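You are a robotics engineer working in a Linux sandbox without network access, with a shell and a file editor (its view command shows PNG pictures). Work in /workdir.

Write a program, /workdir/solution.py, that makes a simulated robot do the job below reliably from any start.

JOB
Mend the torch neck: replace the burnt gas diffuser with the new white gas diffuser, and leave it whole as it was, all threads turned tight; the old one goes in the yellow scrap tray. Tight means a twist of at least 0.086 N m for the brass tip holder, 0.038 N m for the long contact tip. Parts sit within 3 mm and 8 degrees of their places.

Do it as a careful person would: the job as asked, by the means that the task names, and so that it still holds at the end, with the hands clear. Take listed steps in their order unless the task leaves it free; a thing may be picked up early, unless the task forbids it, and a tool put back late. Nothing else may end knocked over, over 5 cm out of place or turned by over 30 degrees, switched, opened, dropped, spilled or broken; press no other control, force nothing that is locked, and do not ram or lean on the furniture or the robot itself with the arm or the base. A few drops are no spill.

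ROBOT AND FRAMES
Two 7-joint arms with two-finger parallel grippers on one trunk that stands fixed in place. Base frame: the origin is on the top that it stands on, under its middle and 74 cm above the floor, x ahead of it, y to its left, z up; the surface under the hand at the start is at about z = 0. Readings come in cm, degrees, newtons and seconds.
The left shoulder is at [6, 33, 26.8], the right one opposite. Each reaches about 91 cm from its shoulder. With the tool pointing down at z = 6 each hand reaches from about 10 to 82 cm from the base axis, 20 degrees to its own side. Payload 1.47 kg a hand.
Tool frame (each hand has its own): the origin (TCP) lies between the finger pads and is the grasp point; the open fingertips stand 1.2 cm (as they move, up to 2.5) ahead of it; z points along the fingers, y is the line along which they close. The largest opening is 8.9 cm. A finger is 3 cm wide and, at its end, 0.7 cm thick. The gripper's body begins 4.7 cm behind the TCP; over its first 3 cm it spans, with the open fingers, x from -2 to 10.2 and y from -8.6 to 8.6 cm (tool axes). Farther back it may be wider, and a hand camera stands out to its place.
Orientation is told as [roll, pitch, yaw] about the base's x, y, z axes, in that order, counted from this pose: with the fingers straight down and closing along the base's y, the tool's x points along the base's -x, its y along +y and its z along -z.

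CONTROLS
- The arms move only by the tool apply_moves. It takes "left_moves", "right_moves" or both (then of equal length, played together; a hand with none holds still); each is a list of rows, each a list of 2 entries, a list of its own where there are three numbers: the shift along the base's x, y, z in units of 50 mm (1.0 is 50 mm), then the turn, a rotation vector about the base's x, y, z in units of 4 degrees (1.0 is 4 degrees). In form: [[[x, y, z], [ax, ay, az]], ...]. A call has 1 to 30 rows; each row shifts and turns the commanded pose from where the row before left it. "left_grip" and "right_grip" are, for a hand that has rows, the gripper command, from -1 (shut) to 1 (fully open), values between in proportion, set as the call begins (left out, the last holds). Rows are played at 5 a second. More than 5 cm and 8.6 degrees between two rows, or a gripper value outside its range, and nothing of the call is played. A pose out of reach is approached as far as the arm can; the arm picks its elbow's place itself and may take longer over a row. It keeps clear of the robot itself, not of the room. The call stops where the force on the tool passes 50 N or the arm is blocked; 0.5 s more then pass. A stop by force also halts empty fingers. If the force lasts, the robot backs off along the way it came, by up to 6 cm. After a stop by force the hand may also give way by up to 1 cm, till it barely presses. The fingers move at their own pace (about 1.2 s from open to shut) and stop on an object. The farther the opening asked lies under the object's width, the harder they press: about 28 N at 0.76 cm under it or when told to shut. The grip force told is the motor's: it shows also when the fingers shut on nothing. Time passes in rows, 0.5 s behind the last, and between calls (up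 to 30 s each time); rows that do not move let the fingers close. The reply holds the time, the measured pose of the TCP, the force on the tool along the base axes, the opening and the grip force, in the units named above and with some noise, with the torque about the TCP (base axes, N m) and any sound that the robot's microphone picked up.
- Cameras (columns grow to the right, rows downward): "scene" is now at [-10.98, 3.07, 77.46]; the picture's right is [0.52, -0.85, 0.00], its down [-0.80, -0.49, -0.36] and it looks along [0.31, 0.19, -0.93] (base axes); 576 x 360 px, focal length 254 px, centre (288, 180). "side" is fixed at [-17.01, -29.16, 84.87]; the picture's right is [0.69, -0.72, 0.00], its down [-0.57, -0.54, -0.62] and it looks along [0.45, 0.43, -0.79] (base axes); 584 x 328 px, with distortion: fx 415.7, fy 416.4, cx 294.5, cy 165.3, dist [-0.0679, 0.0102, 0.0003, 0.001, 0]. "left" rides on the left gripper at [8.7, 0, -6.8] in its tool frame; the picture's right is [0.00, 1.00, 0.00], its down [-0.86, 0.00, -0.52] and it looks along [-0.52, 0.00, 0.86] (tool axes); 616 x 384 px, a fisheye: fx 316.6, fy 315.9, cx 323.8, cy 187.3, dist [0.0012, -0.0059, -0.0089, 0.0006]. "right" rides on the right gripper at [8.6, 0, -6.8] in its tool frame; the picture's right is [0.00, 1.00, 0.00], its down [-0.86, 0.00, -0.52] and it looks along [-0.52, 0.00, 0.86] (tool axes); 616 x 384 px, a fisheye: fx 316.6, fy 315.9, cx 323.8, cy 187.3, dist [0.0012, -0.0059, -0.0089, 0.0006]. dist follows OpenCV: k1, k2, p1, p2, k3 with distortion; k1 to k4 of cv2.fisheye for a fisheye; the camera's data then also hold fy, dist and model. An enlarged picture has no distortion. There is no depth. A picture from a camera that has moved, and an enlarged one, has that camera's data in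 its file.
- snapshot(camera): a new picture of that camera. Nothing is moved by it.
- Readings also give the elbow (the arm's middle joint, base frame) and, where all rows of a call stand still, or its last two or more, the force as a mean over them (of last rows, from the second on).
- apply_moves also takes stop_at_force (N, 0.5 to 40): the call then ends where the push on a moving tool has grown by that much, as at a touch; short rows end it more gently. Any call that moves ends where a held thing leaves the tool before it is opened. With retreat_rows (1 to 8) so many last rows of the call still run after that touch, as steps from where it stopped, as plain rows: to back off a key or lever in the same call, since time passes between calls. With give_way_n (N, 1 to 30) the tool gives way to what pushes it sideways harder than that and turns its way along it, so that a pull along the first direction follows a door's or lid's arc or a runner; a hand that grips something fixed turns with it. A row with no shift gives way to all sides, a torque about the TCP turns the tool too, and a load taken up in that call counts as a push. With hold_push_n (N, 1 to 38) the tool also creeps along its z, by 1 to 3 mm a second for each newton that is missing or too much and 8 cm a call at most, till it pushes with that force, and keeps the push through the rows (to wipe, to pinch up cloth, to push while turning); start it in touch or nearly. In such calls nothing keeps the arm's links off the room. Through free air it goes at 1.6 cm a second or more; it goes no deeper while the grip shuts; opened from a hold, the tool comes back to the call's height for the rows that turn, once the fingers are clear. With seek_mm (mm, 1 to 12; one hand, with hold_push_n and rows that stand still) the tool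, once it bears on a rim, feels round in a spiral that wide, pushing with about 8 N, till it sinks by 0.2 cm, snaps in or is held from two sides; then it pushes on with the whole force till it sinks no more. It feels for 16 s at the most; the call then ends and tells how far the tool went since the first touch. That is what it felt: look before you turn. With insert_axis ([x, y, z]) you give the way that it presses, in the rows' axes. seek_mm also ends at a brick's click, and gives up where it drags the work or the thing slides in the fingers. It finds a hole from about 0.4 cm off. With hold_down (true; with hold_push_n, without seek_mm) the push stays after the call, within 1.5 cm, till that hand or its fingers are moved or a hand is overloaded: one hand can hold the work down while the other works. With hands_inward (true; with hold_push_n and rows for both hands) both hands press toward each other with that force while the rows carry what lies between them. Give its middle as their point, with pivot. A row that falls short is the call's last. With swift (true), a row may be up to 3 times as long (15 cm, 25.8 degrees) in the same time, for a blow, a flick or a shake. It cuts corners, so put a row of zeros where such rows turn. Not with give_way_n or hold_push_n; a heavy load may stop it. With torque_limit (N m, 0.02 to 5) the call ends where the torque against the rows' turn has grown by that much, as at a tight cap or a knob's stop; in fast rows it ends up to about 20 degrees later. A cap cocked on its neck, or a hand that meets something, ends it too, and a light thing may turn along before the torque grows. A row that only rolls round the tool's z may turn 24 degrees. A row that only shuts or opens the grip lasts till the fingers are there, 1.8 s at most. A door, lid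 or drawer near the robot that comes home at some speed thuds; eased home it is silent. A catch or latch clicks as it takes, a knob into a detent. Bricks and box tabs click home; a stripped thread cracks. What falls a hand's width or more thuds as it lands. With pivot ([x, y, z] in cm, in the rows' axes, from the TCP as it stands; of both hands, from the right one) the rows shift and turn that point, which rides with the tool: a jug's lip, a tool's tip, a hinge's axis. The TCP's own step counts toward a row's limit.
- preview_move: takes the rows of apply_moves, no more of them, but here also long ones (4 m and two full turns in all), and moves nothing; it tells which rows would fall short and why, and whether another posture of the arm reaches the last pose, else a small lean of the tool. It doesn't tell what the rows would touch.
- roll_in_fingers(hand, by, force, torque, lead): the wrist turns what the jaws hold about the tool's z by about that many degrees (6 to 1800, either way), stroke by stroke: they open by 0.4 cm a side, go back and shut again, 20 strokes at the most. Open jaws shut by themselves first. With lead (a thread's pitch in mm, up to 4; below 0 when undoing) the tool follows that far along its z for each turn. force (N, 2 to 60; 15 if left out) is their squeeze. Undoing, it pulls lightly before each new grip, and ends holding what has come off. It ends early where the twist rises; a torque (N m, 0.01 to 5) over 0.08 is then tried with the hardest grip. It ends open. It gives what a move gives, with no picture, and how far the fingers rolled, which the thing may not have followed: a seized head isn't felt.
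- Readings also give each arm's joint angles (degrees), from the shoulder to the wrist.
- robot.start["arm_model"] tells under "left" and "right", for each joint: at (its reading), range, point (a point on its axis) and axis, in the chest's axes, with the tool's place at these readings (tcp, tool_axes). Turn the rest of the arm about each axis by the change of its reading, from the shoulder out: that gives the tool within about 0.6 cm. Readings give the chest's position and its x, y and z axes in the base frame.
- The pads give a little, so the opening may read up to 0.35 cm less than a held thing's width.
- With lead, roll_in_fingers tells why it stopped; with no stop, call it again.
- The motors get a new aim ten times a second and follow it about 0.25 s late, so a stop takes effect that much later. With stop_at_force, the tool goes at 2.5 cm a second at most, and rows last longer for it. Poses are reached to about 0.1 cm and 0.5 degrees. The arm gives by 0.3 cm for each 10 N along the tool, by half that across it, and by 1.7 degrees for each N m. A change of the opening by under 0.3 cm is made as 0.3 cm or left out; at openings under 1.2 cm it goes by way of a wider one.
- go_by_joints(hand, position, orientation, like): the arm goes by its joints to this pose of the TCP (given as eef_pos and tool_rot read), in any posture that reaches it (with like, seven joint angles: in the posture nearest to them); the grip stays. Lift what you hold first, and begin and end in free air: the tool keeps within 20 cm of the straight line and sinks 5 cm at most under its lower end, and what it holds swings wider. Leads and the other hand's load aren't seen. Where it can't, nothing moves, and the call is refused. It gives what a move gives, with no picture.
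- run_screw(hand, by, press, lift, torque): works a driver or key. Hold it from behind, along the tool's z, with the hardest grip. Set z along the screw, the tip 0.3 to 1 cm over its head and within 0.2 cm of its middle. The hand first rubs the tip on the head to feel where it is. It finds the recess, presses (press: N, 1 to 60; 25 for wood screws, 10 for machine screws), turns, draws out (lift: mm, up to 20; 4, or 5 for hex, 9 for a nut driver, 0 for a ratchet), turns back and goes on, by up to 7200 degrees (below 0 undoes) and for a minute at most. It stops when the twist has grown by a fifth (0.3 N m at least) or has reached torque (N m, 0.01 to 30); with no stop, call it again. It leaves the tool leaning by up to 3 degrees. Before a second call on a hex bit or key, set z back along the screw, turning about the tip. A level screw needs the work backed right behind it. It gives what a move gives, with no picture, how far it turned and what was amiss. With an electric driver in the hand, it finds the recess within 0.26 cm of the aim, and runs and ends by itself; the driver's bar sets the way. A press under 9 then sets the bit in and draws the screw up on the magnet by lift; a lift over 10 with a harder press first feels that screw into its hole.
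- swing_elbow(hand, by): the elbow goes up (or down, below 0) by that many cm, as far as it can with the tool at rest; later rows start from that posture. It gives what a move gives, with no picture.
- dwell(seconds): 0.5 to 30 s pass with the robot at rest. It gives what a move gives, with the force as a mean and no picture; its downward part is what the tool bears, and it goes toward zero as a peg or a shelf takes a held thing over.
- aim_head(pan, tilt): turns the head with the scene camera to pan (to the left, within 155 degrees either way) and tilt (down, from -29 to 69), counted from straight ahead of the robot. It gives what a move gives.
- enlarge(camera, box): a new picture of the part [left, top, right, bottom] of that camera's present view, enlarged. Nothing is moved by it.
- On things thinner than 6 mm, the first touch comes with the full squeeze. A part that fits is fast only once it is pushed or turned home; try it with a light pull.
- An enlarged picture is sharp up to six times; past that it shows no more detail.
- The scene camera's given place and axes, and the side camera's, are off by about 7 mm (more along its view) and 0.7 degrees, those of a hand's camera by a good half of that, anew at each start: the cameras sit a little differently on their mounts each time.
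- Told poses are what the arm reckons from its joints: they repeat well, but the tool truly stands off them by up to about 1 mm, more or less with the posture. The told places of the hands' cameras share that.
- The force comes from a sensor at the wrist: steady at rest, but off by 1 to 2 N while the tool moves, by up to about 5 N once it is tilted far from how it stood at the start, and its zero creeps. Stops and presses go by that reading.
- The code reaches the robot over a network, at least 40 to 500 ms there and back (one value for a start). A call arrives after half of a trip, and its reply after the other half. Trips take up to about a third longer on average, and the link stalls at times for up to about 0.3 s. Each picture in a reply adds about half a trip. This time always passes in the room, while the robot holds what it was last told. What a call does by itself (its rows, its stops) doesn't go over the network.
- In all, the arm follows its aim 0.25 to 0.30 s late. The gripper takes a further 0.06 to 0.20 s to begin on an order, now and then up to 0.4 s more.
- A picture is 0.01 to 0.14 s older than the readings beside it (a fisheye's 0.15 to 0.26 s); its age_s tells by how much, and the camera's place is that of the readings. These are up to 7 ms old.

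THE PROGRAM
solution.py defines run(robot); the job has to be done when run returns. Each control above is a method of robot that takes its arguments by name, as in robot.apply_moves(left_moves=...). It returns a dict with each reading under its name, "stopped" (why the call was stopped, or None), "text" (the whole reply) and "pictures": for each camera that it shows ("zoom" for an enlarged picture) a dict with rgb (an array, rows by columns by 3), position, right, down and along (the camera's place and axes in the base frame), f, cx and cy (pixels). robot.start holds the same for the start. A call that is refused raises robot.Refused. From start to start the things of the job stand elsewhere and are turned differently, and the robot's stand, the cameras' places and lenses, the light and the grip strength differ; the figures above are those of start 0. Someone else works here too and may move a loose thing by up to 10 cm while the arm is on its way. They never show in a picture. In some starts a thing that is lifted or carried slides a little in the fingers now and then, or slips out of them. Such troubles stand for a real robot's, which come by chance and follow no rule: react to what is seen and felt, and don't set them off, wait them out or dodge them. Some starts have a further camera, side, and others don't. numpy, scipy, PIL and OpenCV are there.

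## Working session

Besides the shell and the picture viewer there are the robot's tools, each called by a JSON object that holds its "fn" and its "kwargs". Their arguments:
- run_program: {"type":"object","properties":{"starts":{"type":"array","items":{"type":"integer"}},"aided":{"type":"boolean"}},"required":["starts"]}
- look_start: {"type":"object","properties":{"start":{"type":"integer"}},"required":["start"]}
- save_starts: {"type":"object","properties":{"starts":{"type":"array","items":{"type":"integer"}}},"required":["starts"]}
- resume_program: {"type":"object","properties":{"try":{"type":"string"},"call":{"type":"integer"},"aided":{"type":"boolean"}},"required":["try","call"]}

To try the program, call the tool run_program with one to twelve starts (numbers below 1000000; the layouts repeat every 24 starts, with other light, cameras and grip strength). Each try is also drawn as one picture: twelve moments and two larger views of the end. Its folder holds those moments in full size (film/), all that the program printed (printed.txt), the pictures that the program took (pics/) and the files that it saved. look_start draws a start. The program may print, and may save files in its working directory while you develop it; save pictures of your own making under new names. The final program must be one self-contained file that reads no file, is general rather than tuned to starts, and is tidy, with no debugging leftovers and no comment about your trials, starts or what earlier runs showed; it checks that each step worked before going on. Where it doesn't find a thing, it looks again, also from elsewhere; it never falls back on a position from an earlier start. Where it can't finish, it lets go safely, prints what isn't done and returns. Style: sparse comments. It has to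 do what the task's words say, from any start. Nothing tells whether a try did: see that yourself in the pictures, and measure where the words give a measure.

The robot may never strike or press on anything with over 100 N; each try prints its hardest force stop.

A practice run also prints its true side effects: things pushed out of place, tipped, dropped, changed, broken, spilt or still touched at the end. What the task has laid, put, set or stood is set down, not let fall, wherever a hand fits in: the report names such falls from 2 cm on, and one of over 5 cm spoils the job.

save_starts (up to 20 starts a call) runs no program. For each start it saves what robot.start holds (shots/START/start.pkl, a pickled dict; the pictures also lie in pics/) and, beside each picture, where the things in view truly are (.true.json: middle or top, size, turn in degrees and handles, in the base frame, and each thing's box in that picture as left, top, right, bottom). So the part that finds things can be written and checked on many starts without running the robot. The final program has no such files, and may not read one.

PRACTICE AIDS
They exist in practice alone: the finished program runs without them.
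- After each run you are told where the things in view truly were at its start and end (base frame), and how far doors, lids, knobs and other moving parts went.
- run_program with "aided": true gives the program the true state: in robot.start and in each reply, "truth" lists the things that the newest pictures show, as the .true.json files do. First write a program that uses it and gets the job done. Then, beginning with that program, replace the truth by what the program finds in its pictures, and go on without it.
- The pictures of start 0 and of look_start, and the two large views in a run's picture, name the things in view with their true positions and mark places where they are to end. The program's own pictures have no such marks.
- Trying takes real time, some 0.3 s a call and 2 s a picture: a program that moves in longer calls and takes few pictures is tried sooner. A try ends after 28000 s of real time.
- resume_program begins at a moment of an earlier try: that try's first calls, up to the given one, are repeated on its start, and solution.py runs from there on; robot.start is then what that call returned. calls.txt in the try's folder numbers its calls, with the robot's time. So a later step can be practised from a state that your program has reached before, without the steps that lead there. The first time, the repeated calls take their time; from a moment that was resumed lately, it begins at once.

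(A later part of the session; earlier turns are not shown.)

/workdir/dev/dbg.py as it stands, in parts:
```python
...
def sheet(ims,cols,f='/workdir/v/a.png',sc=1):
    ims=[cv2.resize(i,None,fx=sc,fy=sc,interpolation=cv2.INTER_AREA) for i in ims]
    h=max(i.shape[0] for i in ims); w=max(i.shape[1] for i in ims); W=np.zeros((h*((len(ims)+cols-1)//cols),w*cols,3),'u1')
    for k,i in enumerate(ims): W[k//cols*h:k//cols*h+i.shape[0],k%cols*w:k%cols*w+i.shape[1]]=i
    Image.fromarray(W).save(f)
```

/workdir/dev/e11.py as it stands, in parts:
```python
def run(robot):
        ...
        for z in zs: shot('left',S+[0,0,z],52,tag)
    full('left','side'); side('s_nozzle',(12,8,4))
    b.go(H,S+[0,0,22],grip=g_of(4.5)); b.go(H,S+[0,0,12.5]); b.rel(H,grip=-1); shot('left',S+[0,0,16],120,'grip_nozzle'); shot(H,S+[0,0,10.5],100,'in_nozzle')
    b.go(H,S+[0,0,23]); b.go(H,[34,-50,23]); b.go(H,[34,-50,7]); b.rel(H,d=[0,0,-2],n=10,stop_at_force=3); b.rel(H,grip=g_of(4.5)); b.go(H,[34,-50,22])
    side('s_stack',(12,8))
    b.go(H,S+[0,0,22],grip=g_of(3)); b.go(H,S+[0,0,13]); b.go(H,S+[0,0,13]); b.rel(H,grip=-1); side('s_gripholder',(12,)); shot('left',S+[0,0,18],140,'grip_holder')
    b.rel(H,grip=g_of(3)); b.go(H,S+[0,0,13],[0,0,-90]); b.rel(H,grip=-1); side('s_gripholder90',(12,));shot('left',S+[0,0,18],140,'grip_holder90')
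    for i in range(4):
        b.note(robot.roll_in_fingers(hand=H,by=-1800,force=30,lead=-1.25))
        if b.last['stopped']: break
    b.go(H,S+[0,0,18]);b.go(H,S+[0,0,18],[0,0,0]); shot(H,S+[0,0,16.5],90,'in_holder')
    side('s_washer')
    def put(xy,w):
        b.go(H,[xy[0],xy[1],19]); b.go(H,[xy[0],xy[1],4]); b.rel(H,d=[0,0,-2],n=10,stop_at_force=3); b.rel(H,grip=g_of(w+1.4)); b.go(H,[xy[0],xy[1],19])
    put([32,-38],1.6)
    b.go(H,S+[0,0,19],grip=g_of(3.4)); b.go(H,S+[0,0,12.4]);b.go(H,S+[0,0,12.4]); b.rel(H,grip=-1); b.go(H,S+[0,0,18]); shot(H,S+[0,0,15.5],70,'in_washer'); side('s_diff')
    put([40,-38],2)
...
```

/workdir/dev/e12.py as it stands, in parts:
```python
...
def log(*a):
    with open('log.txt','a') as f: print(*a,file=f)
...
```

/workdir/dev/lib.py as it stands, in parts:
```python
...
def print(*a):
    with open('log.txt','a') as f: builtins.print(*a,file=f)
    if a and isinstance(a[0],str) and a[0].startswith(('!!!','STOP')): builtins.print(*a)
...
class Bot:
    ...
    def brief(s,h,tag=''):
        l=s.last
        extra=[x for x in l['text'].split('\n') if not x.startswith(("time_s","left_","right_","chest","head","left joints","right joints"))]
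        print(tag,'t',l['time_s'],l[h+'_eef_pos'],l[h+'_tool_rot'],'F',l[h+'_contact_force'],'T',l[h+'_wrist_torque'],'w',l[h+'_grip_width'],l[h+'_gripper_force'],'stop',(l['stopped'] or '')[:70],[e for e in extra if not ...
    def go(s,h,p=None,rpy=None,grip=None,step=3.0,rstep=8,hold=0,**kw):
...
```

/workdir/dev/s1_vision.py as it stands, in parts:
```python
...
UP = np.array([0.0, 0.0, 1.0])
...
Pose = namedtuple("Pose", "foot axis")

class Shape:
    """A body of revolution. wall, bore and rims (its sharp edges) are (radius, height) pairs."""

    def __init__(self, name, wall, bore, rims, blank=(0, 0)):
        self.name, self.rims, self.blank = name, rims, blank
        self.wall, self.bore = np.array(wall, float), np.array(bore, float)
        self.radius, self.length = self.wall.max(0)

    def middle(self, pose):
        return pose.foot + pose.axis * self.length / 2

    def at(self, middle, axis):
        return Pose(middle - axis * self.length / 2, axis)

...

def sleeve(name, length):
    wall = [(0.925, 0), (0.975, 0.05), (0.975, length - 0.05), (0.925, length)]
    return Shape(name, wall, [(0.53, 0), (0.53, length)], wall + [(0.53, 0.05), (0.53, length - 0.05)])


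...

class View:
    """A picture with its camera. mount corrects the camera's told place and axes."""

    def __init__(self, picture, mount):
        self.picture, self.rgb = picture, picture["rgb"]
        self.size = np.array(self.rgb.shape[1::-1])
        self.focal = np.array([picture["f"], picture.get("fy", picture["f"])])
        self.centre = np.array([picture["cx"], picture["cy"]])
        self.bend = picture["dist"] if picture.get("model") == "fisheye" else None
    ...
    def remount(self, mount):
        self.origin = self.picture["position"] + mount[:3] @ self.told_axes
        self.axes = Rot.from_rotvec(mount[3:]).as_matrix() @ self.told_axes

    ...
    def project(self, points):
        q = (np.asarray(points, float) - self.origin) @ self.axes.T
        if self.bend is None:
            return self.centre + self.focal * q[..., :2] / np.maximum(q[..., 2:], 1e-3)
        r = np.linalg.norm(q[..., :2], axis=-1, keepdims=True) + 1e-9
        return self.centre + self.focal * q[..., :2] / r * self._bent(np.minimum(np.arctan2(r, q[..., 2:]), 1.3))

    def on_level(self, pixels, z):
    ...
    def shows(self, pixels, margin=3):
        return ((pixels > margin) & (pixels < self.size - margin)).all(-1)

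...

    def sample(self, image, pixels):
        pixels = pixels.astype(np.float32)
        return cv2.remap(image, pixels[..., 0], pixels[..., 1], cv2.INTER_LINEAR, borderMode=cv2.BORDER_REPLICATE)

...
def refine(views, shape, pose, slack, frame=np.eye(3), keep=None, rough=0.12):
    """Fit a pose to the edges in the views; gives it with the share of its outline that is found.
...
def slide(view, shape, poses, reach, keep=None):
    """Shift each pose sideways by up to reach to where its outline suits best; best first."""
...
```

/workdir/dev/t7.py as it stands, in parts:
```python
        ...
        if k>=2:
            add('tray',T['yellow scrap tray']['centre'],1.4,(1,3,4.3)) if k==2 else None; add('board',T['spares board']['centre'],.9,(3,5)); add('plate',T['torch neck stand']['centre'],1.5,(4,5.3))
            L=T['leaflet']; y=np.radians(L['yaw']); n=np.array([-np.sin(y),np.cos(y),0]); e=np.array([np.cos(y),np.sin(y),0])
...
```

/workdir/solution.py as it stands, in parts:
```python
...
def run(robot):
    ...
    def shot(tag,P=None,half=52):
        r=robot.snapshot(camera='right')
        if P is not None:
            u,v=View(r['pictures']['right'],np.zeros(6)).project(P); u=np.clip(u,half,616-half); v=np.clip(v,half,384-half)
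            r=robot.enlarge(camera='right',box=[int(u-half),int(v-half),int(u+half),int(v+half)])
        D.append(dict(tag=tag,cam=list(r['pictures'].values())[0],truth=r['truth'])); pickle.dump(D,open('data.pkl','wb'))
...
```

```bash
cd /workdir; python3 - <<'E'
s=open('dev/s1_vision.py').read()
a=s.index('class Shape'); b=s.index('    def middle')
s=s[:a]+'''class Failure(Exception):
    """The job cannot go on."""


class Setback(Exception):
    """A step went amiss; the part has to be looked for and taken anew."""


def unit(v):
    v = np.asarray(v, float)
    return v / np.linalg.norm(v, axis=-1, keepdims=True)


def heading(angle):
    return np.array([np.cos(np.radians(angle)), np.sin(np.radians(angle)), 0.0])


def bearing(v):
    return np.degrees(np.arctan2(v[1], v[0]))


def apart(a, b):
    return np.linalg.norm(np.asarray(a)[..., :2] - np.asarray(b)[..., :2], axis=-1)


class Shape:
    """A body of revolution. wall, bore and rims (its sharp edges) are (radius, height) pairs."""

    def __init__(self, wall, rims, bore=((-1, 0), (-1, 1)), blank=(0, 0)):
        self.wall, self.bore = np.array(wall, float), np.array(bore, float)
        self.rims, self.blank = rims, blank
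        self.radius, self.length = self.wall.max(0)

    def width(self, height):
        return 2 * np.interp(height, self.wall[:, 1], self.wall[:, 0])

    def bounds(self, pose, margin=0.0):
        ends = np.array([pose.foot, pose.foot + pose.axis * self.length])
        return (ends[:, None] + np.r_[np.eye(3), -np.eye(3)] * (self.radius + margin)).reshape(-1, 3)

'''+s[b:]
a=s.index('def sleeve'); b=s.index('class View')
s=s[:a]+'''class Part(Shape):
    """seat: its foot's height on the neck. The others are measured from its foot: where the
    fingertips go when it stands (pinch), where it is taken when it lies (hold) and to be stood up (turn).
    """

    def __init__(self, name, seat, pinch, hold, turn, reversible=False, **shape):
        super().__init__(**shape)
        self.name, self.seat, self.reversible = name, seat, reversible
        self.pinch, self.hold, self.turn = pinch, hold, turn


def sleeve(length):
    wall = [(0.925, 0), (0.975, 0.05), (0.975, length - 0.05), (0.925, length)]
    return dict(wall=wall, bore=[(0.53, 0), (0.53, length)], rims=wall + [(0.53, 0.05), (0.53, length - 0.05)],
                reversible=True)


NOZZLE = Part("nozzle", 6.5, pinch=3.4, hold=3.5, turn=3.9,
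              wall=[(1.38, 0), (1.38, 5.47), (1.08, 8)], bore=[(1.1, 0), (1.1, 5.47), (0.85, 8)],
              rims=[(1.38, 0), (1.1, 0), (1.08, 8), (0.85, 8)])
HOLDER = Part("tip holder", 10.3, pinch=0.2, hold=0.8, turn=2.8, blank=(0, 0.95),
              wall=[(0.78, 0), (0.78, 0.95), (0.68, 0.96), (0.68, 1.525), (0.625, 1.58), (0.495, 1.59),
                    (0.495, 3.245), (0.25, 4)],
              rims=[(0.68, 1.525), (0.625, 1.58), (0.25, 4)])
WASHER = Part("washer", 9.7, pinch=0.12, hold=0.3, turn=0.9, **sleeve(0.6))
OLD = Part("burnt diffuser", 7.7, pinch=0.5, hold=1.0, turn=1.95, **sleeve(2.0))
NEW = Part("new diffuser", 7.7, pinch=0.5, hold=1.0, turn=1.95, **sleeve(2.0))
MOUTH = Shape([(1.08, 0), (1.08, 0.05)], [(1.08, 0.05), (0.85, 0.05)], bore=[(0.85, 0), (0.85, 0.05)])
STUD_TOP = 11.1
NECK = Shape([(1.35, 5.5), (1.35, 6.5), (1.05, 6.51), (1.05, 7.6), (0.48, 7.61), (0.48, 10.2), (0.3, STUD_TOP)],
             [(1.35, 6.5), (0.3, STUD_TOP)], blank=(7.6, STUD_TOP))


'''+s[b:]
s=s.replace('''    def sample(self, image''','''    def tints(self):
        """Red and blue against green, and brightness: logarithms, counted from the mat's."""
        light = np.log(cv2.GaussianBlur(self.rgb.astype(np.float32), (0, 0), 1) + 4)
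        tint = light[..., [0, 2, 1]] - light[..., 1:2] * np.float32([1, 1, 0])
        green = (tint[..., 0] < -0.08) & (tint[..., 0] > -0.6) & (tint[..., 1] < -0.02)
        return tint - np.median(tint[green], 0) if green.any() else tint

    def sample(self, image''')
s+='''

def right_colour(view, part, pose):
    """Tells the washer and the two diffusers from each other and from other round things."""
    if not part.reversible:
        return True
    sight = unit(view.origin - part.middle(pose))
    axis = pose.axis * np.sign(sight @ pose.axis)
    out = unit(sight - axis * (sight @ axis))
    t = np.linspace(-0.8, 0.8, 15)[:, None]
    arc = np.cos(t) * out + np.sin(t) * np.cross(axis, out)
    if sight @ axis > 0.4:
        spots = 0.76 * arc + axis * part.length / 2
    else:
        spots = part.radius * arc + axis * part.length / 4
    red, green, blue = np.median(view.sample(view.rgb, view.project(part.middle(pose) + spots)[None])[0], 0) + 4
    note("   colour", part.name, red, green, blue)  # dbg
    if part is WASHER:
        return red > 1.5 * green and green < 1.5 * blue
    if part is NEW:
        return red < 1.3 * blue and blue < 1.2 * red and green > 105
    return blue < red < 1.5 * green and green < min(170, 1.35 * blue)
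'''
open('dev/s1_vision.py','w').write(s)
E
cat > dev/s2_room.py <<'E'


CELL = 0.25
CORNER = np.array([-15.0, -105.0])
GRID = np.dstack(np.meshgrid(np.arange(CORNER[0], 90, CELL), np.arange(CORNER[1], 65, CELL), 0, indexing="ij"))
WALL = 99.0


class Slab:
    """A square thing on the mat, told by its tint."""

    def __init__(self, name, side, height, tint, spread):
        self.name, self.side, self.height, self.tint, self.spread = name, side, height, tint, spread
        self.centre = self.turn = None

    def inset(self, points):
        """How far inside its outline the points are."""
        gap = points - self.centre
        return self.side / 2 - np.maximum(abs(gap @ heading(self.turn)), abs(gap @ heading(self.turn + 90)))

    def locate(self, views):
        fits = []
        for view in views:
            tint = view.tints()
            mask = (abs(tint[..., :2] - self.tint) < self.spread).all(2).astype(np.uint8)
            mask = cv2.morphologyEx(mask, cv2.MORPH_OPEN, np.ones((3, 3)))
            for contour in cv2.findContours(mask, cv2.RETR_EXTERNAL, cv2.CHAIN_APPROX_NONE)[0]:
                edge = view.on_level(contour[:, 0], 0)
                area = cv2.contourArea(cv2.convexHull(edge[:, :2].astype(np.float32)))
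                if not 0.8 < area / self.side ** 2 < 1.6 or not view.shows(contour[:, 0]).all():
                    continue
                beside = view.project(edge + 1.5 * unit(edge - edge.mean(0)))
                if is_mat(view.sample(tint, beside[None])).mean() > 0.55:
                    fits.append(self._fit(view.origin, edge))
        fits = sorted((fit for fit in fits if fit.cost < 4), key=lambda fit: fit.cost)
        note("slab", self.name, [(f.x, round(f.cost, 2)) for f in fits])  # dbg
        if fits:
            self.centre, self.turn = np.r_[fits[0].x[:2], 0], fits[0].x[2]
        return bool(fits)

    def _fit(self, eye, edge):
        ways = np.array([heading(a) for a in range(0, 360, 10)])
        extent = (edge @ ways.T).max(0)

        def misfit(x):
            low = np.array([np.r_[x[:2], 0] + 0.69 * self.side * heading(x[2] + a) for a in range(45, 360, 90)])
            high = eye + (low + self.height * UP - eye) * eye[2] / (eye[2] - self.height)
            return (np.r_[low, high] @ ways.T).max(0) - extent

        centre, _, turn = cv2.minAreaRect(edge[:, :2].astype(np.float32))
        return least_squares(misfit, [*centre, turn], loss="cauchy", f_scale=0.4)


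def is_mat(tint):
    return (abs(tint[..., 0]) < 0.09) & (abs(tint[..., 1]) < 0.06) & (tint[..., 2] > -0.9)


def disc(radius):
    return cv2.getStructuringElement(cv2.MORPH_ELLIPSE, (2 * round(radius / CELL) + 1,) * 2)


def height_at(relief, points):
    i, j = np.moveaxis(np.round((points[..., :2] - CORNER) / CELL).astype(int), -1, 0)
    return relief[np.clip(i, 0, relief.shape[0] - 1), np.clip(j, 0, relief.shape[1] - 1)]


class Room:
    """What stands on the mat, as a map of heights."""

    def __init__(self):
        self.plate = Slab("blue stand", 12, 1.5, (-0.15, 0.65), (0.3, 0.35))
        self.board = Slab("spares board", 12, 0.9, (0.37, -0.23), (0.11, 0.14))
        self.tray = Slab("yellow tray", 11, 2.8, (0.45, -1.2), (0.16, 0.7))
        self.slabs = (self.plate, self.board, self.tray)
        self.surroundings = None

    def survey(self, views):
        """True if the stand, the board and the tray are all in the views."""
        if not all([slab.locate(views) for slab in self.slabs]):
            return False
        mat, paper = np.zeros((2,) + GRID.shape[:2], bool)
        for view in views:
            pixels = view.project(GRID)
            tint, shown = view.sample(view.tints(), pixels), view.shows(pixels)
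            mat |= shown & is_mat(tint)
            if abs(view.origin[1] - self.plate.centre[1]) < 25:
                paper |= shown & (abs(tint - (0.19, 0.08, 0.6)) < (0.07, 0.07, 0.6)).all(2)
        for slab in self.slabs:
            mat |= slab.inset(GRID) > -1.5
        mat = cv2.morphologyEx(mat.astype(np.uint8), cv2.MORPH_OPEN, disc(0.75))
        mat = largest_patch(cv2.morphologyEx(mat, cv2.MORPH_CLOSE, disc(0.75)))
        table = cv2.fillConvexPoly(np.zeros_like(mat), cv2.convexHull(cv2.findNonZero(mat)), 1)
        self.surroundings = np.where(table, np.where(mat, 0, 8), WALL).astype(np.float32)
        ahead = (GRID[..., 0] > self.plate.centre[0]) & (apart(GRID, self.plate.centre) < 45)
        paper = cv2.morphologyEx((paper & ahead).astype(np.uint8), cv2.MORPH_OPEN, disc(0.25))
        if paper.sum() * CELL ** 2 > 100:
            self._add_leaflet(GRID[largest_patch(paper) > 0])
        return True

    def _add_leaflet(self, points):
        """The leaflet leans back from the longest straight edge that it turns to the stand."""
        def foot(angle):
            depth = points @ heading(angle)
            return points[depth < depth.min() + 0.8]

        angle = max(np.arange(-40, 40.1, 0.5), key=lambda a: len(foot(a)))
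        back, along = heading(angle), heading(angle + 90)
        depth, across = GRID @ back - (points @ back).min(), GRID @ along
        ends = foot(angle) @ along
        hidden = max(0, 42 - np.ptp(ends)) + 0.5
        note("leaflet", angle, (points @ back).min(), ends.min(), ends.max())  # dbg
        under = (depth > -0.3) & (depth < 22) & (across > ends.min() - hidden) & (across < ends.max() + hidden)
        self.surroundings[under] = np.clip(1 + 1.8 * depth[under], 0, 27)

    def level(self, point):
        """The height of what a part would rest on there."""
        for slab, level in zip(self.slabs, (self.plate.height, self.board.height, 0.4)):
            if slab.inset(point) > 0:
                return level
        return 0.0

    def relief(self, places):
        relief = self.surroundings.copy()
        tray, plate = self.tray.inset(GRID), self.plate.inset(GRID)
        raised = [(tray > 0, 0.4), ((tray > 0) & (tray < 0.5), self.tray.height),
                  (self.board.inset(GRID) > 0, self.board.height), (apart(GRID, self.board.centre) < 0.5, 1.7),
                  (plate > 0, self.plate.height), (plate > 3.6, 3.7), (apart(GRID, self.plate.centre) < 1.4, STUD_TOP)]
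        for part, pose in places.items():
            top = pose.foot + part.length * pose.axis
            run = (top - pose.foot) * (1, 1, 0)
            share = np.clip((GRID - pose.foot) @ run / (run @ run + 1e-6), 0, 1)
            raised.append((apart(GRID, pose.foot + share[..., None] * run) < part.radius,
                           max(top[2], pose.foot[2]) + part.radius * np.hypot(*pose.axis[:2])))
        for where, height in raised:
            relief[where] = np.maximum(relief[where], height)
        return relief


def largest_patch(mask):
    _, labels, stats, _ = cv2.connectedComponentsWithStats(mask)
    return (labels == 1 + stats[1:, cv2.CC_STAT_AREA].argmax()).astype(np.uint8)


def changes(before, after):
    """Pixels of the small things that a view shows and an earlier one from the same place doesn't."""
    pixels = np.dstack(np.meshgrid(*map(np.arange, after.size)))
    was = before.sample(before.tints(), before.project(after.on_level(pixels, 0.5)))
    now, near = after.tints(), np.ones((3, 3))
    shade = cv2.blur(now - was, (41, 41))[..., 2:] * np.float32([0, 0, 1])
    excess = np.maximum(now - shade - cv2.dilate(was, near), cv2.erode(was, near) - now + shade)
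    mask = (excess > (0.08, 0.08, 0.22)).any(2).astype(np.uint8)
    mask = cv2.morphologyEx(mask, cv2.MORPH_CLOSE, np.ones((5, 5)))
    _, _, stats, centres = cv2.connectedComponentsWithStats(cv2.morphologyEx(mask, cv2.MORPH_OPEN, near))
    return centres[1:][(stats[1:, cv2.CC_STAT_AREA] > 20) & (stats[1:, 2:4].max(1) < 130)]
E
cat > dev/s3_hand.py <<'E'


FULL_OPENING = 8.9
STILL = [[0, 0, 0], [0, 0, 0]]


def rotation(angles):
    return Rot.from_euler("xyz", angles, degrees=True).as_matrix() @ np.diag([-1.0, 1.0, -1.0])


def fingertip(opening):
    """How far the fingertips stand ahead of the TCP."""
    return np.interp(opening, [0, 1.4, 2, 2.8, 3.5, 4.5, 6, 8.9], [2.44, 2.54, 2.55, 2.52, 2.47, 2.37, 2.11, 1.25])


def lattice(xs, ys, zs):
    return np.stack(np.meshgrid(xs, ys, zs), -1).reshape(-1, 3)


def hull(opening, shut_to):
    """Points on the fingers, the gripper, its camera and the wrist, in the tool frame."""
    half, tip = opening / 2, fingertip(shut_to)
    sides = np.array([[-1], [1]])
    ring = np.array([heading(a) for a in range(0, 360, 20)])
    return np.vstack([
        lattice(np.linspace(-1.45, 1.45, 7), sides * (half + np.array([0, 0.35, 0.7])), np.arange(tip, -1, -0.7)),
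        lattice(np.linspace(-1.3, 1.3, 4), sides * (half + np.array([0.7, 1.3])), [tip - 1.5, -1]),
        lattice([-1.2, 0, 1.2], sides * (half + np.array([1, 1.7, 2.4])), [tip - 3.5, -3]),
        lattice([-2, 0, 2], np.linspace(-1, 1, 11) * max(5.5, half + 4.2), [-4.7]),
        lattice([-3, 3], np.linspace(-5.5, 5.5, 8), [-8, -11, -14]),
        lattice([4, 6, 8, 10.2], [-2, 0, 2], [-4.7, -7, -9]),
        *[radius * ring - depth * UP for radius, depth in ((5, 17), (6, 21), (10, 25), (10, 30))]])


class Hand:
    def __init__(self, robot, side):
        self.robot, self.side, self.reading = robot, side, robot.start
        self.base = np.add(robot.start["chest position"], robot.start["arm_model"][side]["point"][0])

    def read(self, name):
        return np.array(self.reading[f"{self.side}_{name}"], float)

    @property
    def pos(self):
        return self.read("eef_pos")

    @property
    def rot(self):
        return rotation(self.read("tool_rot"))

    @property
    def opening(self):
        return float(self.read("grip_width"))

    @property
    def twist(self):
        return self.read("joint angles")[6]

    @property
    def angles(self):
        """Roll, pitch and yaw, with the yaw counted on through whole turns as the wrist is wound."""
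        angles = self.read("tool_rot")
        angles[2] += 360 * np.round((self.yaw_at(self.pos, self.twist) - angles[2]) / 360)
        return angles

    def yaw_at(self, point, twist):
        """The tool's yaw over that point with the last joint at about that angle."""
        return bearing(point - self.base) + (180 + twist) * (1 if self.side == "left" else -1)

    def call(self, control, **arguments):
        self.reading = getattr(self.robot, control)(**arguments)
        return self.reading["stopped"] or ""

    def play(self, rows, **options):
        for i in range(0, len(rows), 30):
            stopped = self.call("apply_moves", **{f"{self.side}_moves": rows[i:i + 30]}, **options)
            if stopped:
                return stopped
        return ""

    def rows(self, way, step, turn):
        pos, angles, rows = self.pos, self.angles, []
        for to, to_angles in way:
            count = max(1, int(np.ceil(max(np.linalg.norm(to - pos) / step, np.linalg.norm(to_angles - angles) / turn))))
            frames = [rotation(a) for a in np.linspace(angles, to_angles, count + 1)]
            for before, after in zip(frames, frames[1:]):
                spin = Rot.from_matrix(after @ before.T).as_rotvec(degrees=True)
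                rows.append([((to - pos) / count / 5).tolist(), (spin / 4).tolist()])
            pos, angles = to, to_angles
        return rows

    def reaches(self, way):
        way = way[::-1][::len(way) // 24 + 1][::-1]
        text = self.robot.preview_move(**{f"{self.side}_moves": self.rows(way, 400, 170)})["text"]
        return "fall short" not in text

    def follow(self, way, step=3.0, **options):
        return self.play(self.rows(way, step, 8) + [STILL], **options)

    def shift(self, by, step=3.0, **options):
        count = max(1, int(np.ceil(np.linalg.norm(by) / step)))
        return self.play([[(np.asarray(by) / count / 5).tolist(), [0, 0, 0]]] * count + [STILL], **options)

    def is_at(self, pos, angles, within):
        lean = Rot.from_matrix(self.rot @ rotation(angles).T).magnitude()
        return np.linalg.norm(self.pos - pos) < within and lean < 0.15 * within

    def settle(self, pos, angles):
        for _ in range(4):
            if self.is_at(pos, angles, 0.03) or self.follow([(pos, angles)], step=1.0):
                break
        return self.is_at(pos, angles, 0.15)

    def grip(self, opening):
        command = float(np.clip(2 * opening / FULL_OPENING - 1, -1, 1))
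        return self.play([STILL], **{f"{self.side}_grip": command})

    def raise_elbow(self):
        self.call("swing_elbow", hand=self.side, by=30)

    def hides(self, points, eye):
        """Which points lie behind the fingers as seen from eye."""
        p, e = (points - self.pos) @ self.rot, (eye - self.pos) @ self.rot
        enter = np.maximum(0, np.maximum((-1.5 - p[:, 0]) / (e[0] - p[:, 0]), (p[:, 2] - 2.55) / (p[:, 2] - e[2])))
        leave = (1.5 - p[:, 0]) / (e[0] - p[:, 0])
        return (enter < leave) & (abs(p[:, 1]) * (1 - enter) > self.opening / 2 - 0.05)
E
cat > dev/t8.py <<'E'
import pickle,glob,sys,time
def note(*a): print('   ',*a)
exec(open('dev/s1_vision.py').read()+open('dev/s2_room.py').read())
sys.path.insert(0,'dev'); from dbg import *
ims=[]
for f in sorted(glob.glob('runs/016_*/data.pkl')):
    D=pickle.load(open(f,'rb')); T={t['name']:t for d in D[:4] for t in d['truth']}
    note=lambda *a:None
    R=Room(); t=time.time(); V=[View(d['cam'],np.zeros(6)) for d in D[:4]]
    L=[]
    note=lambda *a:L.append(a)
    ok=R.survey(V); out=[]
    for sl,n in zip(R.slabs,('torch neck stand','spares board','yellow scrap tray')):
        out.append(None if sl.centre is None else np.r_[(sl.centre-T[n]['centre'])[:2],(sl.turn-T[n]['yaw']+45)%90-45].round(1))
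    l=T['leaflet']; a=l['yaw']+90; c=np.array(l['centre'])
    print(f[5:16],ok,*out,[len(x[2]) for x in L[:3]],np.round(np.array(L[-1][1:])-[a,c@heading(a)-9.4,c@heading(a+90)-21,c@heading(a+90)+21],1),round(time.time()-t,1))
    r=R.relief({}); ims.append(cv2.applyColorMap((np.clip(r/30,0,1)**.5*255).astype('u1'),cv2.COLORMAP_TURBO)[::-1,::-1,::-1])
sheet(ims,4,sc=.6)
E
python3 dev/t8.py
```

```text
016_start0/ True [ 0.  -0.5 -0.4] [-0.  -0.8 -0.4] [-0.1 -0.6 -0.4] [2, 2, 3] [ 0.  -0.2 -1.2 -0.6] 0.5
016_start10 True [-0.4 -0.3  1.1] [-0.5 -0.1  0.6] [-0.2  0.2  0.7] [2, 2, 3] [ 0.  -0.3 -1.   1.6] 0.5
016_start11 True [ 0.5 -0.2 -0.6] [ 0.5 -0.   0.3] [ 0.3 -0.5  0. ] [3, 2, 3] [-0.5  0.5 -0.2  1.3] 0.5
016_start13 True [-0.7 -0.3  1. ] [-0.9 -0.  -0.1] [-0.4  0.5  0. ] [2, 2, 3] [ 0.  -0.6 -1.1  0.7] 0.5
016_start17 True [ 0.  -0.5  1.1] [-0.2 -0.5  1.1] [-0.2 -0.4  0.3] [2, 2, 3] [ 0.5 -1.  -0.2  0.6] 0.5
016_start2/ True [-0.4  0.3  0.6] [-0.4  0.2  0.4] [-0.1  0.2 -0.1] [3, 2, 3] [ 0.5 -0.6 -0.3  0.5] 0.4
016_start21 True [-0.2 -0.1 -0.7] [-0.1 -0.4 -0.2] [-0.3 -0.1 -0.7] [2, 2, 3] [ 0.  -0.2 -0.6 -0.2] 0.4
016_start22 True [ 0.3 -0.2  0.7] [ 0.2  0.  -0.3] [-0.  -0.1 -0.4] [3, 2, 3] [ 0.5 -0.1 -0.7  0.5] 0.5
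016_start23 True [-0.4  0.  -0.9] [-0.4 -0.3  0.2] [-0.3 -0.4  0.5] [2, 2, 3] [ 0.5 -0.1 -1.4  0.4] 0.5
016_start3/ True [0.2 0.  0.7] [ 0.1 -0.2  0.7] [ 0.1 -0.1 -0.1] [2, 2, 3] [ 0.  -0.1 -0.1 -0. ] 0.5
016_start5/ True [ 0.3 -0.2 -0.9] [ 0.3 -0.  -0.7] [ 0.2 -0.3 -0.5] [2, 2, 3] [ 0.   0.6 -1.   1.3] 0.5
016_start7/ True [ 0.8 -0.6 -0.9] [ 0.8 -0.3 -0. ] [ 0.2 -0.9  0.4] [2, 2, 3] [ 0.   0.3 -0.7  0.1] 0.5
```

View /workdir/v/a.png

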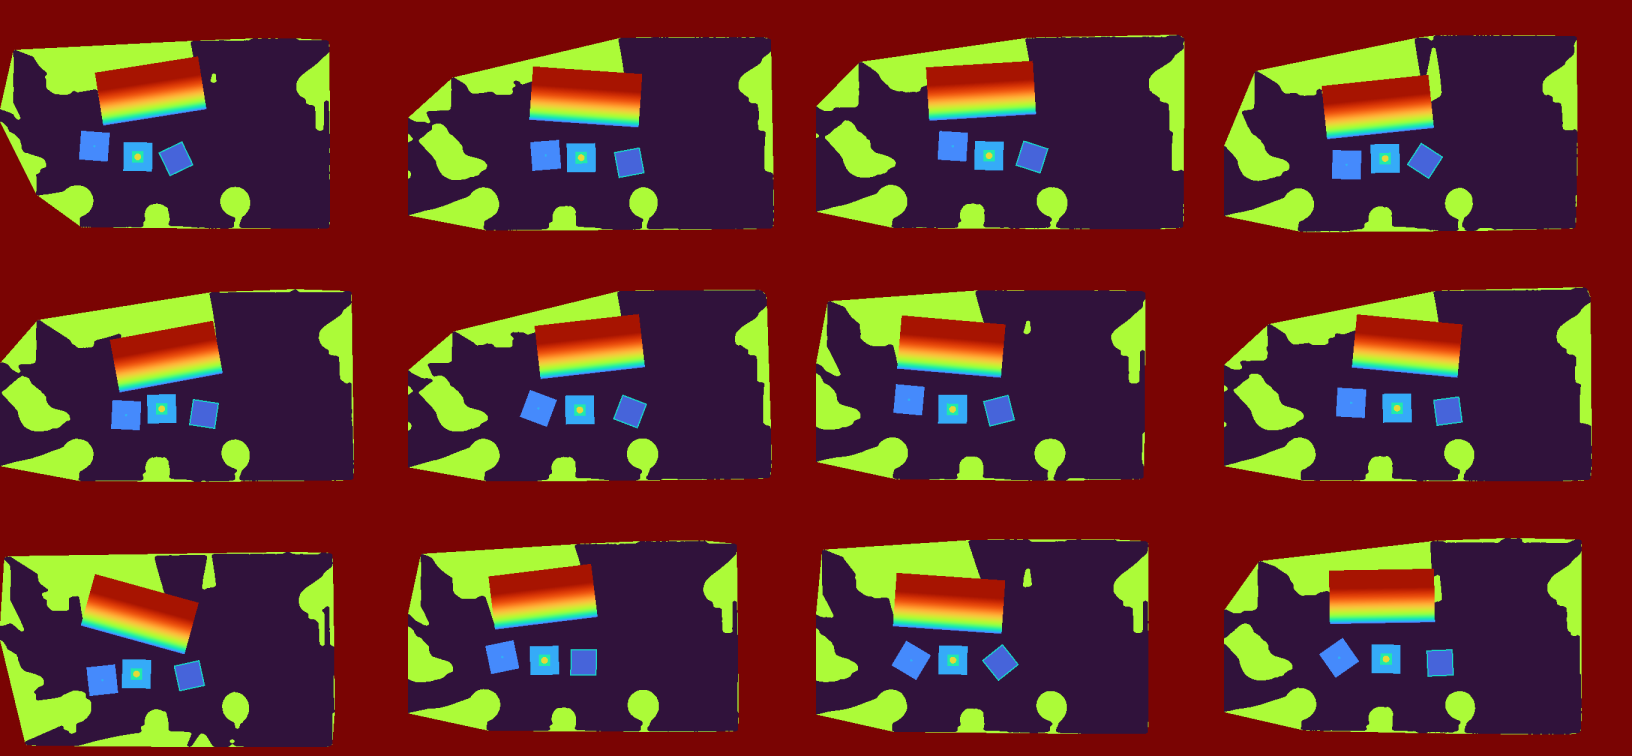

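```bash
cd /workdir; cat > dev/s4_job.py <<'E'


Grasp = namedtuple("Grasp", "pos angles opening width")

STATIONS = [(34, -45), (28, -26), (22, -5), (23, 16)]
MORE_STATIONS = [(42, -55), (40, -30), (28, 5), (32, 28), (20, -50)]
TWISTS = (-90, -60, -120, -30, -150, 0, 30, 60, 90, 120, 150)
STAND_UP_PITCH = 60
TOUCH = 4.0


def is_standing(pose):
    return pose.axis[2] > 0.96


def is_lying(pose):
    return abs(pose.axis[2]) < 0.6


class Job:
    def __init__(self, robot):
        self.robot = robot
        self.hand = Hand(robot, "right")
        self.room = Room()
        self.mount = np.zeros(6)
        self.lens = None
        self.overview = []
        self.neck = None
        self.places = {}
        self.held = self.in_hand = None
        self.lost_at = None

    # Looking

    def look(self, points=None):
        """The hand camera's whole picture, or an enlarged one round the points."""
        if points is None:
            picture = self.robot.snapshot(camera="right")["pictures"]["right"]
            self.lens = picture, self.hand.pos, self.hand.rot
            return View(picture, self.mount)
        picture, pos, rot = self.lens
        pixels = View(picture, self.mount).project((points - self.hand.pos) @ self.hand.rot @ rot.T + pos)
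        size = np.array(picture["rgb"].shape[1::-1])
        half = int(np.clip(np.ptp(pixels, axis=0).max() / 2, 52, size[1] / 2))
        u, v = np.clip((pixels.min(0) + pixels.max(0)) / 2, half, size - half).astype(int).tolist()
        reply = self.robot.enlarge(camera="right", box=[u - half, v - half, u + half, v + half])
        return View(reply["pictures"]["zoom"], self.mount)

    def unhidden(self, view):
        return lambda points: ~self.hand.hides(points, view.origin)

    def visit(self, station):
        pos = np.array([*station, 32.0])
        angles = np.array([0, 25, self.hand.yaw_at(pos, -120)])
        if self.room.surroundings is not None:
            return self.travel(pos, angles)
        self.move([(self.hand.pos + UP * max(0, 32 - self.hand.pos[2]), self.hand.angles), (pos, angles)])
        return True

    def survey(self):
        for station in STATIONS + MORE_STATIONS:
            self.visit(station)
            self.overview.append((station, self.look()))
            if len(self.overview) >= len(STATIONS) and self.room.survey([view for _, view in self.overview]):
                return
        raise Failure("cannot find the " + " or the ".join(s.name for s in self.room.slabs if s.centre is None))

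    def calibrate(self):
        """Learn the neck's place and the camera's true mount from views of the nozzle's mouth."""
        top = NOZZLE.seat + NOZZLE.length
        mouth = Pose(self.room.plate.centre + (top - MOUTH.length) * UP, UP)
        self.places[NOZZLE] = Pose(self.room.plate.centre + NOZZLE.seat * UP, UP)
        sightings = []
        for offset, twist in (((0, 0, 14), -130), ((3, 5, 6), -130), ((3, -5, 6), -130), ((0, 0, 4.5), -140),
                              ((0, 0, 4.5), -50), ((0, 0, 4.5), 40), ((0, 0, 12), 40), ((0, 0, 4.5), -100)):
            pos = mouth.foot + offset
            if not self.travel(pos, np.array([0, 0, self.hand.yaw_at(mouth.foot, twist)])):
                continue
            view = self.look(MOUTH.bounds(mouth, 1))
            seen, share = self.fit(view, MOUTH, [mouth], 2.0, (1, 1, 1, 0, 0, 0))
            note("cal", seen.foot, share)  # dbg
            if share > 0.7:
                sightings.append((view, view.axes @ (seen.foot - view.origin)))

        def misfit(x):
            errors = []
            for view, sight in sightings:
                view.remount(x[:6])
                error = sight - view.axes @ (np.r_[x[6:], mouth.foot[2]] - view.origin)
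                errors.append(error - 0.7 * unit(sight) * (error @ unit(sight)))
            return np.r_[np.ravel(errors) / 0.02, x[:3] / 0.4, x[3:6] / 0.008]

        if len(sightings) < 4:
            raise Failure("cannot see the nozzle on the neck")
        fit = least_squares(misfit, np.r_[np.zeros(6), mouth.foot[:2]], loss="soft_l1")
        note("mount", fit.x, np.abs(fit.fun).max())  # dbg
        self.mount, self.neck = fit.x[:6], np.r_[fit.x[6:], 0]
        for _, view in self.overview:
            view.remount(self.mount)
        self.room.survey([view for _, view in self.overview])
        self.room.plate.centre = self.neck.copy()
        self.places = {part: Pose(self.neck + part.seat * UP, UP) for part in (NOZZLE, HOLDER, WASHER, OLD)}
        self.places[NEW] = Pose(self.room.board.centre + self.room.board.height * UP, UP)

    def fit(self, view, shape, guesses, reach, slack, frame=np.eye(3)):
        """The best pose that lies within reach of one of the guesses, and its share of found edges."""
        keep = self.unhidden(view)
        starts = slide(view, shape, guesses, reach, keep)[:5] if reach else guesses
        fits = [refine([view], shape, pose, slack, frame, keep) for pose in starts]
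        fits = [fit for fit in fits if fit[1] > 0.3 and right_colour(view, shape, fit[0])]
        return max(fits, key=lambda fit: fit[1], default=(guesses[0], 0.0))

    def recognise(self, view, part, point):
        """The part near that point in any attitude, or None."""
        pixel, level = view.project(point), self.room.level(point)
        turns = np.arange(0, 180 if part.reversible else 360, 7.5 if part is NOZZLE else 12)
        guesses = [part.at(view.on_level(pixel, level + part.length / 2), way * UP)
                   for way in ((1, -1) if part is NOZZLE else (1,))]
        guesses += [part.at(view.on_level(pixel, level + part.radius), heading(turn)) for turn in turns]
        pose, share = self.fit(view, part, guesses, 1.5 + part.length / 3, (0.4, 0.4, 0.7, 8, 8, 8))
        note("  recognise", part.name, point, pose, share)  # dbg
        taken = any(np.linalg.norm(other.middle(place) - part.middle(pose)) < 0.5
                    for other, place in self.places.items() if other is not part)
        return pose if share > 0.42 and not taken else None

    def inspect(self, part, guess):
        """Take a close look at a part off the neck; gives its pose or None."""
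        self.places[part] = guess
        middle = part.middle(guess)
        if not self.hover(middle, max(guess.foot[2], 2 * middle[2] - guess.foot[2]) + 5.5):
            return None
        view = self.look(part.bounds(guess, 1.5))
        if is_standing(guess) and abs(guess.foot[2] - self.room.level(middle)) < 0.1:
            pose, share = self.fit(view, part, [guess], 1.2, (0.3, 0.3, 0.02, 0, 0, 0))
            note("  inspect", part.name, pose.foot, share)  # dbg
            if share > 0.55:
                return pose
        pose = self.recognise(view, part, middle)
        if pose is None:
            return None
        self.places[part] = pose
        keep, twist = self.unhidden(view), self.hand.twist
        if not self.hover(part.middle(pose), self.hand.pos[2], [t for t in TWISTS if abs(t - twist) > 50]):
            return pose
        views = [view, self.look(part.bounds(pose, 1))]
        pose, share = refine(views, part, pose, (0.5, 0.5, 0.5, 10, 10, 10), rough=0.3)
        note("  two views", part.name, pose, share)  # dbg
        if part.reversible and pose.axis[2] < 0:
            pose = part.at(part.middle(pose), -pose.axis)
        if pose.axis[2] > 0.997:
            pose = part.at(part.middle(pose), UP)
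        return pose if share > 0.4 else None

    def over_neck(self, height):
        if not self.travel(self.neck + height * UP, self.neck_angles()):
            raise Failure("cannot reach the neck")

    def neck_angles(self):
        return np.array([0, 0, self.hand.yaw_at(self.neck, -110)])

    def on_neck(self, pose):
        return apart(pose.foot, self.neck) < 1 and pose.foot[2] > 6

    def spot_on_neck(self, part):
        """The part's pose on the neck, seated or riding higher, or None."""
        self.over_neck(max([STUD_TOP] + [pose.foot[2] + p.length for p, pose in self.places.items()
                                         if self.on_neck(pose)] + [part.seat + part.length]) + 4.6)
        seated = Pose(self.neck + part.seat * UP, UP)
        view = self.look(part.bounds(Pose(seated.foot + UP, UP), 1))
        top = 14.5 if part is NOZZLE else STUD_TOP
        for heights, slack in (([part.seat], (0.06, 0.06, 0.1, 0, 0, 0)),
                               (np.arange(part.seat, top, 0.2), (0.06, 0.06, 0.2, 2, 2, 0))):
            pose, share = self.fit(view, part, [Pose(self.neck + z * UP, UP) for z in heights], 0, slack)
            note("  on neck", part.name, pose.foot - seated.foot, pose.axis, share)  # dbg
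            if share > 0.5 and apart(pose.foot, self.neck) < 0.3:
                return pose
        return None

    def sight_neck(self):
        """Bring the neck's place up to date for the arm's present posture."""
        shape = HOLDER if HOLDER in self.places and self.on_neck(self.places[HOLDER]) else NECK
        guess = Pose(self.neck + (HOLDER.seat * UP if shape is HOLDER else 0), UP)
        view = self.look(self.neck + np.outer((5.5, 14.5 if shape is HOLDER else 12), UP))
        pose, share = self.fit(view, shape, [guess], 0, (0.1, 0.1, 0.03, 0, 0, 0))
        note("  neck", pose.foot - guess.foot, share)  # dbg
        if share > 0.35 and apart(pose.foot, self.neck) < 0.25:
            self.neck = pose.foot * (1, 1, 0)

    def sight_held(self):
        """Measure how the part sits in the fingers now, as it may have slid."""
        part, pose, rot = self.held, self.held_pose(), self.hand.rot
        view = self.look(part.bounds(Pose(pose.foot - 0.4 * UP, pose.axis), 0.4))
        best, share = self.fit(view, part, [pose], 0, (0.1, 0.05, 0.06, 0.3, 1, 0), rot)
        guesses = [part.at(part.middle(pose) - drop * UP, Rot.from_rotvec(lean * rot[:, 1], degrees=True).apply(pose.axis))
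                   for drop in np.arange(0, 0.8 + part.length / 4, 0.3) for lean in (-12, -6, 0, 6, 12)]
        slid, slid_share = self.fit(view, part, guesses, 0.5, (0.3, 0.05, 0.3, 0.3, 6, 0), rot)
        note("  held", part.name, (best.foot - pose.foot) @ rot, best.axis @ rot, share, "|", (slid.foot - pose.foot) @ rot, slid.axis @ rot, slid_share)  # dbg
        if slid_share > share + 0.06:
            best, share = slid, slid_share
        if share > 0.35:
            self.take_in(part, best)
        else:
            self.move([(self.hand.pos, self.hand.angles)])
        check_held(self)  # dbg
        return share > 0.35

    def find(self, part):
        """Where the part is: where it was last seen, else wherever the room looks changed."""
        last = self.places.get(part)
        near = self.lost_at if last is None else last.foot
        pose = None
        if last is not None and not self.on_neck(last):
            pose = self.inspect(part, last)
        elif apart(near, self.neck) < 3:
            pose = self.spot_on_neck(part)
        for stations in (self.overview, self.overview[::-1]):
            if pose is None:
                pose = self.search(part, near, stations)
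        if pose is None:
            pose = self.spot_on_neck(part)
        if pose is None:
            raise Failure(f"cannot find the {part.name}")
        self.places[part] = pose
        check_found(part, pose)  # dbg
        return pose

    def search(self, part, near, stations):
        note("search", part.name, near)  # dbg
        self.places.pop(part, None)
        self.move([(self.hand.pos + UP * max(0, 20 - self.hand.pos[2]), self.hand.angles)])
        self.hand.grip(FULL_OPENING)
        for station, before in sorted(stations, key=lambda item: apart(item[0], near)):
            if not self.visit(station):
                continue
            view = self.look()
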